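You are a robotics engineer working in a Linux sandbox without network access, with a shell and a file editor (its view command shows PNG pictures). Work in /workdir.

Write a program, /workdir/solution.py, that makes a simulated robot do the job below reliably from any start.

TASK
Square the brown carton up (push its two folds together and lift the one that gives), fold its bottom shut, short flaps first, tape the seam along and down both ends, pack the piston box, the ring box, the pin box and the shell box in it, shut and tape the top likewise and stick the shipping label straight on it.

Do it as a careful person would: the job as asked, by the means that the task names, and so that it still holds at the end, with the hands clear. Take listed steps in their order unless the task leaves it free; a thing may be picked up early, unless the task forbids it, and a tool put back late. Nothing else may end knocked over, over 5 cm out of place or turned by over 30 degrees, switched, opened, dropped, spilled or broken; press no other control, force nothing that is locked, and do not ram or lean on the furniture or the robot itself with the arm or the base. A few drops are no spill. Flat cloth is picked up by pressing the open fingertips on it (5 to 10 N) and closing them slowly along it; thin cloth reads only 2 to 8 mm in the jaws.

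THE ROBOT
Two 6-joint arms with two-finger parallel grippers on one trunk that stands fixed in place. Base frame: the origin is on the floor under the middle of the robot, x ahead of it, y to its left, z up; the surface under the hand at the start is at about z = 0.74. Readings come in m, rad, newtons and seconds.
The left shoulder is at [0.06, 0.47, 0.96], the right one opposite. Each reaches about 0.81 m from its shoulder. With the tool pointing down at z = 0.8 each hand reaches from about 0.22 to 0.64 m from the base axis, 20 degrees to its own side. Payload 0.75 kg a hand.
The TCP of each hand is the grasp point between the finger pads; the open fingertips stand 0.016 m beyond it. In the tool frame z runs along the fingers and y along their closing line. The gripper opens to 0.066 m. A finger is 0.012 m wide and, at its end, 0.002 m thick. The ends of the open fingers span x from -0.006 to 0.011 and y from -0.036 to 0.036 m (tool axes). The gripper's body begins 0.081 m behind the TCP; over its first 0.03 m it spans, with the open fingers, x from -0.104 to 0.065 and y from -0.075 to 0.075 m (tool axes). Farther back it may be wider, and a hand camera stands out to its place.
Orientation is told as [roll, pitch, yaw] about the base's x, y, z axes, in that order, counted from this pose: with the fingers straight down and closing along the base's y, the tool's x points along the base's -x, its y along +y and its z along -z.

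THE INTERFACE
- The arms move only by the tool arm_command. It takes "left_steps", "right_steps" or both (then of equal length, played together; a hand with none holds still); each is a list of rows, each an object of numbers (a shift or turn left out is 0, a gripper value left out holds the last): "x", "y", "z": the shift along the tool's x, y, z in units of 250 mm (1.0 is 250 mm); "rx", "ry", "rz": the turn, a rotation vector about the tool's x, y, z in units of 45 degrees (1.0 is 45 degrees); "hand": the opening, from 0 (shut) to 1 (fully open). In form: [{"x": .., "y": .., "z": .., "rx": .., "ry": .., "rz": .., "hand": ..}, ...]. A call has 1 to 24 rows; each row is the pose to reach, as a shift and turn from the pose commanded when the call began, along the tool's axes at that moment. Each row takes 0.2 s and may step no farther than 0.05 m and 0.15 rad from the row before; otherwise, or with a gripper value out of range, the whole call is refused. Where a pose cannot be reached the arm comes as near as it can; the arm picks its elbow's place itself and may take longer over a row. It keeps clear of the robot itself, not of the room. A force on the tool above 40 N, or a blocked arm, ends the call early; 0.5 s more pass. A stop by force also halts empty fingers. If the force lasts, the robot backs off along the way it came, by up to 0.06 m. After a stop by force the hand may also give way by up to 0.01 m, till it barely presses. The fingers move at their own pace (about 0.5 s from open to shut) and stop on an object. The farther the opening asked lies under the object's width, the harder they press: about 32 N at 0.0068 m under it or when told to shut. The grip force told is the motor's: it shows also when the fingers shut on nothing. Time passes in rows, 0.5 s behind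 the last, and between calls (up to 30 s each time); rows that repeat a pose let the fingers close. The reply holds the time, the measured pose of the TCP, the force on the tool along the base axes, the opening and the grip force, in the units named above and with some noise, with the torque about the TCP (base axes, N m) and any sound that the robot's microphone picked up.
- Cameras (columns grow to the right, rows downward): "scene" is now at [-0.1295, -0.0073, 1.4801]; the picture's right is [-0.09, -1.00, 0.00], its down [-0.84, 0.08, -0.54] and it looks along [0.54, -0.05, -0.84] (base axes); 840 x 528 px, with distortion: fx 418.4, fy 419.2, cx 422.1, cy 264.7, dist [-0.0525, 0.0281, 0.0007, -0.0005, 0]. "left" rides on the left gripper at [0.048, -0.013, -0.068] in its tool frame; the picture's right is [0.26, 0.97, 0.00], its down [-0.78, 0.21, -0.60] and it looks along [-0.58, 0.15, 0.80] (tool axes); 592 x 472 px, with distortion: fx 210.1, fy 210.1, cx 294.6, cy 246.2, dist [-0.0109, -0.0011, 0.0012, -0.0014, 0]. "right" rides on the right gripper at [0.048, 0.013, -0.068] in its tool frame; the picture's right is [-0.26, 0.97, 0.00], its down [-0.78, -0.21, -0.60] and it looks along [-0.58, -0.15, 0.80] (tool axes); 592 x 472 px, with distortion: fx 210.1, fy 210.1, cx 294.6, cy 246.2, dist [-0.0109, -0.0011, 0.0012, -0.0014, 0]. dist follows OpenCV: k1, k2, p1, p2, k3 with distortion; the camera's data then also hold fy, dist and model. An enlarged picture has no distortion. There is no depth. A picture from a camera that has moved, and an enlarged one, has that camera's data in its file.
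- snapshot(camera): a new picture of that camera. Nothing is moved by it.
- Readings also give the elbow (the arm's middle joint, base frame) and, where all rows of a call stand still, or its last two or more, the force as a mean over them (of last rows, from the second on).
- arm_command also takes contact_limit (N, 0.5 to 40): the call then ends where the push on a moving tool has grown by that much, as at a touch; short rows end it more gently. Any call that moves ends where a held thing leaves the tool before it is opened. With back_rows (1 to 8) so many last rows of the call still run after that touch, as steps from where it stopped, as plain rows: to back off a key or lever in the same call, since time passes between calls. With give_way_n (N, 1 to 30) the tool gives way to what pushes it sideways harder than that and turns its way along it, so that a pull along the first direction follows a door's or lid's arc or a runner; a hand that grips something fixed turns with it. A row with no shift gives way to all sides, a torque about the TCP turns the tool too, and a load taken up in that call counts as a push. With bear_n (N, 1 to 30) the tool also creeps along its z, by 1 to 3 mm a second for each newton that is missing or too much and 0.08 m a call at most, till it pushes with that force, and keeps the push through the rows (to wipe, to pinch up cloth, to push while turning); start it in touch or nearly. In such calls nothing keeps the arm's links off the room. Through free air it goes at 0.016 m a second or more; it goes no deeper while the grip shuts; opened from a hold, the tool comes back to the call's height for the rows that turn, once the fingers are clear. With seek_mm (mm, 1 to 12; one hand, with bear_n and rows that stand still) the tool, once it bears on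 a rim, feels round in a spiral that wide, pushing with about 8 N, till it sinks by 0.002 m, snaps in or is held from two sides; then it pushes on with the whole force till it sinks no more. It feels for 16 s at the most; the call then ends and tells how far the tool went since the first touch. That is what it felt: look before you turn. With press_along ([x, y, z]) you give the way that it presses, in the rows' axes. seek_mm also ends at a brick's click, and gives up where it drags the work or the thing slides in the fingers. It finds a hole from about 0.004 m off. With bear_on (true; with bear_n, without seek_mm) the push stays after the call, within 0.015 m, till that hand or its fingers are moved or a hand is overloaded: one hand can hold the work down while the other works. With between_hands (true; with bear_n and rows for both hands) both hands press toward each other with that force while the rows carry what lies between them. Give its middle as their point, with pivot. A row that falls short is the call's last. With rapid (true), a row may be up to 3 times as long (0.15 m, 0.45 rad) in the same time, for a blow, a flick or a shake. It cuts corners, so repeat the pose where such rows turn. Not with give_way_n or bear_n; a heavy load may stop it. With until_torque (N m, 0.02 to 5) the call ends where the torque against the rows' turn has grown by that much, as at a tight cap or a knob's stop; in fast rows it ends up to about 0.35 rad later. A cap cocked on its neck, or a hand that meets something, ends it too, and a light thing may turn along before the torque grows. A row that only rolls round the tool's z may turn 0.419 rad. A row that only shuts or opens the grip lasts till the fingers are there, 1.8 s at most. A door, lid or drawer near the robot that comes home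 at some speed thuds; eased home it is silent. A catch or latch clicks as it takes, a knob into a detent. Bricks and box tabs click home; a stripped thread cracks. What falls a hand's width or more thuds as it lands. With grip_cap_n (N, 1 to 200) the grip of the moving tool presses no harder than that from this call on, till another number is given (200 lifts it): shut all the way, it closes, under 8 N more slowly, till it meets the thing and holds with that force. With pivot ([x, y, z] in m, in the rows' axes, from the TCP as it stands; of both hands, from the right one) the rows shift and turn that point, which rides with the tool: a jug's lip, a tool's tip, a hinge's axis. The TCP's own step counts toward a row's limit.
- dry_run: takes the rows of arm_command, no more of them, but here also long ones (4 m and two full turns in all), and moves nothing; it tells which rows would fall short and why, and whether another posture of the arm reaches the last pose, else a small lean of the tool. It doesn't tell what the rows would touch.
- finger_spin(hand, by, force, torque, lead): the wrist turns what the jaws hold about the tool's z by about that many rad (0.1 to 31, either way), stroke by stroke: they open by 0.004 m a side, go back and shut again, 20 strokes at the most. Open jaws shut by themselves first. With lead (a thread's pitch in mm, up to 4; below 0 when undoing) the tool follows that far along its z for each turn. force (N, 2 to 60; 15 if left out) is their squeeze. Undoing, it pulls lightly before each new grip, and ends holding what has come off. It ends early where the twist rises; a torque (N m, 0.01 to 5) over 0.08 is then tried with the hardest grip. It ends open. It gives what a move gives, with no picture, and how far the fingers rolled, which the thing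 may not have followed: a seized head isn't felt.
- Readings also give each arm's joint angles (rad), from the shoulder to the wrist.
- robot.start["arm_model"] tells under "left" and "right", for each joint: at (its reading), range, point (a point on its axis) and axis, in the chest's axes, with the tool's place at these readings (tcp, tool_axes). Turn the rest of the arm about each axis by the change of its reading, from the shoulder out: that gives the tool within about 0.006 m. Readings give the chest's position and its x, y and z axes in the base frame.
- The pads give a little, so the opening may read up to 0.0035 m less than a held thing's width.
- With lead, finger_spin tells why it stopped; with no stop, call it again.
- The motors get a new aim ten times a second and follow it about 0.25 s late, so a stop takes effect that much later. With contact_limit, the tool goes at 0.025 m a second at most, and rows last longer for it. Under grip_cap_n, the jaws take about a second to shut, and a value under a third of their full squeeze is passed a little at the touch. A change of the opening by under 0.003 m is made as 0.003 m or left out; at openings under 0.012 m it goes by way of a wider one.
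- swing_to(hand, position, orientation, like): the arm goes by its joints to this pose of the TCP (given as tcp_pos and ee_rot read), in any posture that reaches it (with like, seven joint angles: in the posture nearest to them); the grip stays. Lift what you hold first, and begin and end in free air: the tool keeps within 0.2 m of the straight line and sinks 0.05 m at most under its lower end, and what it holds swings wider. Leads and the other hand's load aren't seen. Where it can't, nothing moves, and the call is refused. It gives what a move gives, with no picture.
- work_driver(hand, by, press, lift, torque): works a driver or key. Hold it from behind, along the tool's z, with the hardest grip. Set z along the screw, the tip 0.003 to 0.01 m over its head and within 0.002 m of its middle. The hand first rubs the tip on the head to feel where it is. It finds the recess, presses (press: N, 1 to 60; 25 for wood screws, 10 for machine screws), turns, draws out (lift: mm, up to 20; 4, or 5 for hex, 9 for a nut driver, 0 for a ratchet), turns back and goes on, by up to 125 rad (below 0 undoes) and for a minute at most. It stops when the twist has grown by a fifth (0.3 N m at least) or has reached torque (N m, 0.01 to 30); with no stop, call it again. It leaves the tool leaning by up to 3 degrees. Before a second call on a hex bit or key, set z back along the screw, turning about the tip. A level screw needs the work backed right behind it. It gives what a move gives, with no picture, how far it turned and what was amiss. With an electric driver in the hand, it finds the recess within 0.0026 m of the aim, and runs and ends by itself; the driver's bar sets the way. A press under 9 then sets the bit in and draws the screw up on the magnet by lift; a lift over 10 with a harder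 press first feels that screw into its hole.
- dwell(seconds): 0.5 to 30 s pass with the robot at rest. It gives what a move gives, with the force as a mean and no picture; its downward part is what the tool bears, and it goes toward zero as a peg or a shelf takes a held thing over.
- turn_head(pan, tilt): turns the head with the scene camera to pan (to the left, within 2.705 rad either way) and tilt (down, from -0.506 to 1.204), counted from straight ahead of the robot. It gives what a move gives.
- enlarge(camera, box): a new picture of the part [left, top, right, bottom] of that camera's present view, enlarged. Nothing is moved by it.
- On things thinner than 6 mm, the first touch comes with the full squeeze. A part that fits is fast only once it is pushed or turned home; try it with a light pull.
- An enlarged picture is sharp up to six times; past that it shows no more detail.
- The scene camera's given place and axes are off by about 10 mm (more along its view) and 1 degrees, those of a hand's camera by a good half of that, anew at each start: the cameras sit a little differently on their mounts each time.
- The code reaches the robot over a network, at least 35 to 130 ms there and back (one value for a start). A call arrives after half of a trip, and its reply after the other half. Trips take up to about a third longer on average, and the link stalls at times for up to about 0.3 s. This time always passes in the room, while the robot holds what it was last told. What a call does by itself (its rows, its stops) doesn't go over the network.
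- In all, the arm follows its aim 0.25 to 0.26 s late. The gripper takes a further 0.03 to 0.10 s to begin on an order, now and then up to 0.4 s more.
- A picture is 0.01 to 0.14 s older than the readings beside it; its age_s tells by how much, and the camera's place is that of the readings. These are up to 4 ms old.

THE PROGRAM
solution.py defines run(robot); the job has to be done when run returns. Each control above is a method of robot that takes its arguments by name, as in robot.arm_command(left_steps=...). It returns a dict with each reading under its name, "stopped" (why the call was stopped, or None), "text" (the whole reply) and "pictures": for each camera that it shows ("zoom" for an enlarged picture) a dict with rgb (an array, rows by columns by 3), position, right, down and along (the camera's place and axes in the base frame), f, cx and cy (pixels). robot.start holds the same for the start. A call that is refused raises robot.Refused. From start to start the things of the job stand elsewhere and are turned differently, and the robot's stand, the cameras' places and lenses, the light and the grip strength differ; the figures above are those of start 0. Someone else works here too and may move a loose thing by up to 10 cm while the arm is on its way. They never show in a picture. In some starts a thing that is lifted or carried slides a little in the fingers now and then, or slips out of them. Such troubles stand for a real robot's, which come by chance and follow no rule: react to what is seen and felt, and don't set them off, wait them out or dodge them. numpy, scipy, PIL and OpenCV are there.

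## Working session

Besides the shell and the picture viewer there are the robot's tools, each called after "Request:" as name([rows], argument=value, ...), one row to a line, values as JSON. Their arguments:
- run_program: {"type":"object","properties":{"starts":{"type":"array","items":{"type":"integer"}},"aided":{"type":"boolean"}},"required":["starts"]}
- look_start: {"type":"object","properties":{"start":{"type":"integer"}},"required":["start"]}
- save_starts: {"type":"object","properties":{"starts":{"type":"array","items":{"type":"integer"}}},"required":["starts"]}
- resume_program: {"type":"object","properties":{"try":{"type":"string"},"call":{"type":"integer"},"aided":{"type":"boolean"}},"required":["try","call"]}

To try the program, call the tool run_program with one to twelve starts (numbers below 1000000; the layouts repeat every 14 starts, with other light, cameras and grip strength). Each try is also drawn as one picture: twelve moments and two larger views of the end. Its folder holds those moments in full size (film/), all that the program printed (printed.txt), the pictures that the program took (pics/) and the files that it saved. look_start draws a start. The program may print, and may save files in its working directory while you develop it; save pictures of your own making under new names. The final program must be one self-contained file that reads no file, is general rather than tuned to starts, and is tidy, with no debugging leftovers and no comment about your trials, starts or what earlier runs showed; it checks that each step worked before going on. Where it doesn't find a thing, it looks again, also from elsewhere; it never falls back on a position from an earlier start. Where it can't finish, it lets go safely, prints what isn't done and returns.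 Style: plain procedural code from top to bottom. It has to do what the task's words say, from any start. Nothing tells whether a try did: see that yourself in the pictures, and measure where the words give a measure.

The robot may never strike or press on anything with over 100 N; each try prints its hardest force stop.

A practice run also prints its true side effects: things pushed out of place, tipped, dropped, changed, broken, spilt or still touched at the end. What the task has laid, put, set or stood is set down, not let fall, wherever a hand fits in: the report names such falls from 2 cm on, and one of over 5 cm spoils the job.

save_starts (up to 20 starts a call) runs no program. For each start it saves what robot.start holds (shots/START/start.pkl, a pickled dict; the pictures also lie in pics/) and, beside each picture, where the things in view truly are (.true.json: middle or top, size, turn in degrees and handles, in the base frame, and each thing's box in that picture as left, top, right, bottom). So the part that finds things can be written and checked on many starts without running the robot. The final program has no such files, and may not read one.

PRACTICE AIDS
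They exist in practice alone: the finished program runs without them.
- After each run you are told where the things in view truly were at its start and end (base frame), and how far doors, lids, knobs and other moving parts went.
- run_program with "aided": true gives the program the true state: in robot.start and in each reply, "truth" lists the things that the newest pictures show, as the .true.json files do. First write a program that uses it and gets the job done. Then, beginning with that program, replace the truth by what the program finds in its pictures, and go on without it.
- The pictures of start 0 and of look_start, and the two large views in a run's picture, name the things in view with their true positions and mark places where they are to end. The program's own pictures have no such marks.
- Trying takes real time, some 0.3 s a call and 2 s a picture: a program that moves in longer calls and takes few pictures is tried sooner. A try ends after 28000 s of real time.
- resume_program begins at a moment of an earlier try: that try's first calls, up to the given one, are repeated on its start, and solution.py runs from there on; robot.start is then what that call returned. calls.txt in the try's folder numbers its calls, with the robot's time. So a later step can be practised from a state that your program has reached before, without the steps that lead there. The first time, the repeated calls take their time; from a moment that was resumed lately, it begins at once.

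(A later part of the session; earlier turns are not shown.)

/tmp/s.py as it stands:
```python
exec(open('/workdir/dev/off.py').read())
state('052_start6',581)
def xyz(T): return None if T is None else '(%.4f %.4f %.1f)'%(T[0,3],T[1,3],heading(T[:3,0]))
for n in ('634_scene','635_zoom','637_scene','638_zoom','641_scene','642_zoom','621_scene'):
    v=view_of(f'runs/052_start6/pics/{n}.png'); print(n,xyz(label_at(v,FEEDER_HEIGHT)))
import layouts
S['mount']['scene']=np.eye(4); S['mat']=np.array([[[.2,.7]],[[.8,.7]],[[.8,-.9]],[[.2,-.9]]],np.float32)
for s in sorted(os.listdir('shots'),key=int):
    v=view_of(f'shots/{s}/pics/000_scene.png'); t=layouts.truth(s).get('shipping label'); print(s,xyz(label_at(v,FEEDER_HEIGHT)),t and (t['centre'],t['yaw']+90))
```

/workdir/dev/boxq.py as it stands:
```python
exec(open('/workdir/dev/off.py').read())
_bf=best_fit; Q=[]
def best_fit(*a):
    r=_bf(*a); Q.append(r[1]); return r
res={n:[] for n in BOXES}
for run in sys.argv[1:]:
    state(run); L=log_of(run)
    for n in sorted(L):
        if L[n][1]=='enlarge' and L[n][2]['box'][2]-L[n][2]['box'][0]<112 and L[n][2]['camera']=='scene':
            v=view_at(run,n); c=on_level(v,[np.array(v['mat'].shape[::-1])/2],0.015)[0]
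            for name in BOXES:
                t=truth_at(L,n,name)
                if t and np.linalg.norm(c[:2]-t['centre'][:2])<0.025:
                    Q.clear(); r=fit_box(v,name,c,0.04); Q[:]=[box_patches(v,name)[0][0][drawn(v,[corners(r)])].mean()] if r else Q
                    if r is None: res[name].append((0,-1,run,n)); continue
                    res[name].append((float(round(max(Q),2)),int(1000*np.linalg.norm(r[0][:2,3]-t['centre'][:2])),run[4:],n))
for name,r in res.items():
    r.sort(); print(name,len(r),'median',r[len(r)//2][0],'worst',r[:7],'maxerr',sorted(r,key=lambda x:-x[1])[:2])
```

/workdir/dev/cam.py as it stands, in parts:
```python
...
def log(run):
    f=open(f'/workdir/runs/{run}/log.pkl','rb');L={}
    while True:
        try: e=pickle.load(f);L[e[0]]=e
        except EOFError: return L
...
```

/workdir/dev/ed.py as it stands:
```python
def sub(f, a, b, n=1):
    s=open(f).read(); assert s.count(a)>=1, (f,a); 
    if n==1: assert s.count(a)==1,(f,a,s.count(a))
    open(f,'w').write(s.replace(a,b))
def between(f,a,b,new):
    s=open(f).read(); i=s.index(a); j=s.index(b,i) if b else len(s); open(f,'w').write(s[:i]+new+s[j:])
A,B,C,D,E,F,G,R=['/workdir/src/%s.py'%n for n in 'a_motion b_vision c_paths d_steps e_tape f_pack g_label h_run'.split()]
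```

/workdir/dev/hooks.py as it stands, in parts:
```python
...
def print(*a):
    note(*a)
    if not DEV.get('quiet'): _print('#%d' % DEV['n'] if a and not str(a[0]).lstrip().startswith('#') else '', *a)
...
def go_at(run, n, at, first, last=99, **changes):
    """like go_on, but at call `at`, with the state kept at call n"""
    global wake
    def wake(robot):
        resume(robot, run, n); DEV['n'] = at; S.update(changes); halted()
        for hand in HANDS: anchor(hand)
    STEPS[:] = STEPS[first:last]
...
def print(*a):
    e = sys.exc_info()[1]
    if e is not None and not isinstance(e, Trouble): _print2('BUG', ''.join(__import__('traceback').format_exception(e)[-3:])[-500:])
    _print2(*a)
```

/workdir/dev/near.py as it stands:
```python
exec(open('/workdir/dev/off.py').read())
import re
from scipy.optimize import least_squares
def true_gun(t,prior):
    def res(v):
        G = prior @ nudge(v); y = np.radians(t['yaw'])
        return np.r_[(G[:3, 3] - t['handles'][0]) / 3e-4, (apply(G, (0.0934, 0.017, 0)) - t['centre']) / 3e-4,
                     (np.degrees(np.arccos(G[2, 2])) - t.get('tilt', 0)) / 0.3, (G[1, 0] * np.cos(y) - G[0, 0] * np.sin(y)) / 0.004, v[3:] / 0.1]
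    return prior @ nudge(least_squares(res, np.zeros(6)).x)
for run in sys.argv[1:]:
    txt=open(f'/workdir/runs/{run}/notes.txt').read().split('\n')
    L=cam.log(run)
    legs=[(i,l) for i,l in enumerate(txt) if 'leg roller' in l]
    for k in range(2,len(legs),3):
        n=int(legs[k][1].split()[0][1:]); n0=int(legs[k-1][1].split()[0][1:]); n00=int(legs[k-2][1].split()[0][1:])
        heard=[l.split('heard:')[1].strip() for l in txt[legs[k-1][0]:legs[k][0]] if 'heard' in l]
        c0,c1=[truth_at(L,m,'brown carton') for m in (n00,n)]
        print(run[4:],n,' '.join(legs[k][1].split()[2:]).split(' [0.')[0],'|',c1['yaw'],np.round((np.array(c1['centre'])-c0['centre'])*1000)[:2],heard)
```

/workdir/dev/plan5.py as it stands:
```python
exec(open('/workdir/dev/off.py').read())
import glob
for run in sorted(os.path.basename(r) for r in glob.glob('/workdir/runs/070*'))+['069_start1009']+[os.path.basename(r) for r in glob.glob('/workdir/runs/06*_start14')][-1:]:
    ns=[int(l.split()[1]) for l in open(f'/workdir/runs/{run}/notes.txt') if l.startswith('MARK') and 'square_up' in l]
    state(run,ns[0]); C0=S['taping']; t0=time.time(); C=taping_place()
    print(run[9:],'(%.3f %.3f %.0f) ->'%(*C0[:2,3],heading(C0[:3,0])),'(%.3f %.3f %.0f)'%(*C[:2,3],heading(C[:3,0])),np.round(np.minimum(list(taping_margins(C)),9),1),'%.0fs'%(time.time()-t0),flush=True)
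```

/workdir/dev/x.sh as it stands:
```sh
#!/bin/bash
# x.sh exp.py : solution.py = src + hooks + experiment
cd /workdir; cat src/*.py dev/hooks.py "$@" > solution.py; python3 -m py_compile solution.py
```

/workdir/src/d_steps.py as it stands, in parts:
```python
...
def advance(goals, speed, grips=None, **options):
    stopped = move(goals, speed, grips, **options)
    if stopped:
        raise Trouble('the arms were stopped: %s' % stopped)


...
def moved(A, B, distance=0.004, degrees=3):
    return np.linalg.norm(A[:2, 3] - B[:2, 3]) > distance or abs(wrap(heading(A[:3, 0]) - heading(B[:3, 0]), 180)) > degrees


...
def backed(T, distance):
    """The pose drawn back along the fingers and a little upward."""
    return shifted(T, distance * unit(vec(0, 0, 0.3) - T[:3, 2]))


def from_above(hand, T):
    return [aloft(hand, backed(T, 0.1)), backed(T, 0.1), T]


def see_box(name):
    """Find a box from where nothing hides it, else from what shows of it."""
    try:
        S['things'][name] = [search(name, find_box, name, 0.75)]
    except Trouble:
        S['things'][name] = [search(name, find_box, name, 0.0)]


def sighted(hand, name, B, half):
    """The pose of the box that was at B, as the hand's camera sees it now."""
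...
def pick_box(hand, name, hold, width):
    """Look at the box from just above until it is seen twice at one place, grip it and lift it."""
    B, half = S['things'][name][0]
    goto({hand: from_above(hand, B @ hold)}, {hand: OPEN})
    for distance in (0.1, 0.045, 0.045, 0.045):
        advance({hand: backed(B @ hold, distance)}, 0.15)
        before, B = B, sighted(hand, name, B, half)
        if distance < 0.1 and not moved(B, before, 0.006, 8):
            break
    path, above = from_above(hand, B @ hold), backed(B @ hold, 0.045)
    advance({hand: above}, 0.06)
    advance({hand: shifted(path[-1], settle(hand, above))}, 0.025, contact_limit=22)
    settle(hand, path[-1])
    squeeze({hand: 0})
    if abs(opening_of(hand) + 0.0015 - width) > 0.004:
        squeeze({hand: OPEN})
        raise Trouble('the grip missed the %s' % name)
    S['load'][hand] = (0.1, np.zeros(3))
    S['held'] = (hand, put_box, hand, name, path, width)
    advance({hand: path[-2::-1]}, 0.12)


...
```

```bash
cd /workdir && sed -i 's/find_box, name, 0.75)/find_box, name, 0.6)/' src/d_steps.py && cat > dev/track.py <<'EOF'
import sys; sys.path.insert(0,'/workdir/dev')
import cam
L=cam.log(sys.argv[1]); name=sys.argv[2]; last=None
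for n in range(int(sys.argv[3]),int(sys.argv[4])):
    t=[t for t in L[n][3].get('truth',[]) if t['name']==name] if n in L else []
    if t and (t[0]['centre'],t[0]['yaw'])!=last: print(n,t[0]['centre'],t[0]['yaw'],t[0].get('tilt'),end='; '); last=(t[0]['centre'],t[0]['yaw'])
print()
EOF
python3 dev/track.py 070_start111 'ring box' 330 360; python3 - <<'EOF'
import sys; sys.path.insert(0,'/workdir/dev')
import cam
L=cam.log('070_start111')
print([(n,L[n][1][:4],L[n][3].get('clock')) for n in range(337,347)])
EOF
cat > dev/e1.py <<'EOF'
go_at('070_start111', 375, 396, 10, 13, dropped={'pin box'})
EOF
dev/x.sh dev/e1.py
```

```text
330 [0.29, 0.378, 0.75] 23.0 0; 342 [0.29, 0.372, 0.75] 24.0 0; 343 [0.29, 0.362, 0.75] 24.0 0; 344 [0.291, 0.305, 0.75] 23.0 0; 345 [0.294, 0.304, 0.75] 23.0 0; 346 [0.293, 0.305, 0.75] 23.0 0; 
[(337, 'snap', None), (338, 'enla', None), (339, 'arm_', 629.8), (340, 'arm_', 631.3), (341, 'snap', None), (342, 'arm_', 632.4), (343, 'snap', None), (344, 'arm_', 633.3), (345, 'arm_', 635.9), (346, 'arm_', 639.5)]
```

Request:
resume_program(try="070_start111", call=396, aided=true)

```text
start 111: the program ran to its end; ended at 1050 s after 208 calls; force stops 0; side effects: none; picture: runs/073_start111/film.png
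truly, at the start (base frame, m): brown carton middle [0.415, 0.085, 0.742], turned -90.0 degrees; piston box middle [0.524, 0.394, 0.766], turned -169.0 degrees; brown carton inside top [0.37, 0.085, 0.818], turned -90.0 degrees; ring box middle [0.353, 0.263, 0.75], turned -166.0 degrees; pin box middle [0.599, 0.16, 0.752], turned 53.0 degrees; shell box middle [0.348, 0.37, 0.754], turned -74.0 degrees; shipping label middle [0.615, -0.26, 0.815], turned -90.0 degrees; brown carton back bottom flap middle [0.326, -0.065, 0.751], turned to 0.0 degrees (shut 90.0, open 0.0); brown carton front bottom flap middle [0.326, 0.085, 0.742], turned to 0.0 degrees (shut 90.0, open 0.0); brown carton back wall middle [0.415, -0.065, 0.751], turned to 178.0 degrees (shut 90.0, open 0.0); brown carton left bottom flap middle [0.33, 0.115, 0.748], turned to 0.0 degrees (shut 90.0, open 0.0); brown carton left wall middle [0.415, 0.115, 0.748], turned to 2.0 degrees (shut 90.0, open 0.0); brown carton back top flap middle [0.504, -0.065, 0.751], turned to 0.0 degrees (shut 90.0, open 0.0); brown carton front top flap middle [0.504, 0.085, 0.742], turned to 0.0 degrees (shut 90.0, open 0.0); brown carton left top flap middle [0.5, 0.115, 0.748], turned to 0.0 degrees (shut 90.0, open 0.0); red tape gun middle [0.429, -0.386, 0.769], turned 10.0 degrees
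truly, at the end (base frame, m): brown carton middle [0.41, -0.103, 0.792], turned -51.0 degrees; shipping label middle [0.615, -0.26, 0.815], turned -90.0 degrees; brown carton back top flap middle [0.324, -0.18, 0.843], turned to 90.3 degrees (shut 90.0, open 0.0); brown carton right top flap middle [0.394, -0.208, 0.836], turned to 94.4 degrees (shut 90.0, open 0.0); brown carton front top flap middle [0.38, -0.127, 0.843], turned to 90.4 degrees (shut 90.0, open 0.0); brown carton left top flap middle [0.31, -0.099, 0.836], turned to 94.4 degrees (shut 90.0, open 0.0); brown carton back wall middle [0.294, -0.204, 0.792], turned to 92.5 degrees (shut 90.0, open 0.0); brown carton right wall middle [0.419, -0.237, 0.792], turned to 87.5 degrees (shut 90.0, open 0.0)
truly, parts that move: brown carton back bottom flap turns from 90 (shut) to 0 (open) degrees: 0 at the start, 0 to 90.5 on the way, 90.1 at the end; brown carton front bottom flap turns from 90 (shut) to 0 (open) degrees: 0 at the start, 0 to 90.5 on the way, 90.1 at the end; brown carton back wall turns from 90 (shut) to 0 (open) degrees: 178 at the start, 45 to 178 on the way, 92.5 at the end; brown carton left bottom flap turns from 90 (shut) to 0 (open) degrees: 0 at the start, 0 to 162.7 on the way, 89.8 at the end; brown carton left wall turns from 90 (shut) to 0 (open) degrees: 2 at the start, 2 to 135 on the way, 87.5 at the end; brown carton back top flap turns from 90 (shut) to 0 (open) degrees: 0 at the start, -126 to 90.5 on the way, 90.3 at the end; brown carton front top flap turns from 90 (shut) to 0 (open) degrees: 0 at the start, -114.4 to 90.5 on the way, 90.4 at the end; brown carton left top flap turns from 90 (shut) to 0 (open) degrees: 0 at the start, 0 to 163.3 on the way, 94.4 at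 the end
   #452 pick_box STOPPED: stopped in row 6 (left hand): the held thing left the tool; the commanded pose is now the 
#452 pack box: the arms were stopped: stopped in row 6 (left hand): the held thing left the tool; the commanded pose is now the measured one
#453 pack box: the pin box slipped out
#604 The carton is packed, taped and labelled.
```

```bash
cd /workdir && python3 - <<'EOF'
exec(open('/workdir/dev/ed.py').read())
sub(D,'''    for distance in (0.1, 0.045, 0.045, 0.045):
        advance({hand: backed(B @ hold, distance)}, 0.15)
        before, B = B, sighted(hand, name, B, half)
        if distance < 0.1 and not moved(B, before, 0.006, 8):
            break
    path, above = from_above(hand, B @ hold), backed(B @ hold, 0.045)
    advance({hand: above}, 0.06)
''','''    for k, distance in enumerate((0.1, 0.045, 0.045, 0.045, 0.045)):
        advance({hand: backed(B @ hold, distance)}, 0.15)
        before, B = B, sighted(hand, name, B, half)
        if k > 1 and not moved(B, before):
            break
    path, above = from_above(hand, B @ hold), backed(B @ hold, 0.045)
    advance({hand: above}, 0.06)
''')
EOF
grep -H "held thing left" runs/0[4-7]*/notes.txt | grep -v fold_short | sed 's/runs\///; s/\/notes.txt//; s/: the held thing.*//; s/STOPPED: stopped//' | grep -v "the arms were" | awk '{printf "%s %s %s %s %s; ", $1,$2,$3,$5,$6}'; echo; grep -H "slipped out" runs/0[4-7]*/notes.txt | wc -l; ls runs | grep -c '^0[4-7]'
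```

```text
058_start12: #628 take_label row 8; 062_start27: #402 pick_box row 5; 062_start27: #546 take_gun row 13; 062_start27: #608 put_gun_back row 9; 064_start17: #304 take_gun row 8; 064_start20: #441 pick_box row 7; 065_start36: #98 pick_box row 5; 065_start36: #571 take_gun row 12; 069_start1009: #203 pick_box row 5; 069_start53: #309 pick_box row 5; 070_start102: #332 pick_box row 7; 070_start103: #286 take_gun row 15; 070_start107: #127 pick_box row 5; 070_start111: #393 pick_box row 9; 073_start111: #452 pick_box row 6; 
16
96
```

```bash
cd /workdir && tail -12 runs/058_start12/notes.txt | cut -c1-200; python3 dev/track.py 058_start12 'shipping label' 615 700
```

```text
  #580 roll: heard: rip, rip
#580 leg roller [-115   11   54] believed [-103   -1   69] phi 324 side 1 twist 1 droop 54 [0.402, -0.06, 0.792] -44.0
  #581 roll: heard: snap, rip, snap
#604 = btf=90 bw=93 ftf=90 ltf=97 rtf=95 rw=87 [0.402, -0.06, 0.792] -44.0 90
MARK 604 tidy_gun  t=1091
MARK 606 lay_label  t=1091
  #628 take_label STOPPED: stopped in row 8 (right hand): the held thing left the tool; the commanded pose is now the
lay label: the arms were stopped: stopped in row 8 (right hand): the held thing left the tool; the commanded pose is now the measured one
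lay label: the label is not in the hand
lay label: the label is not in the hand
lay label: the label is not in the hand
Not done: stick the label on, check the label.
615 [0.672, -0.2, 0.815] -76.0 0; 627 [0.674, -0.199, 0.819] -76.0 0; 628 [0.628, -0.209, 0.812] -75.0 4; 673 [0.628, -0.209, 0.811] -75.0 4; 
```

```bash
cd /workdir && dev/x.sh dev/e0.py
```

```text
(no output)
```

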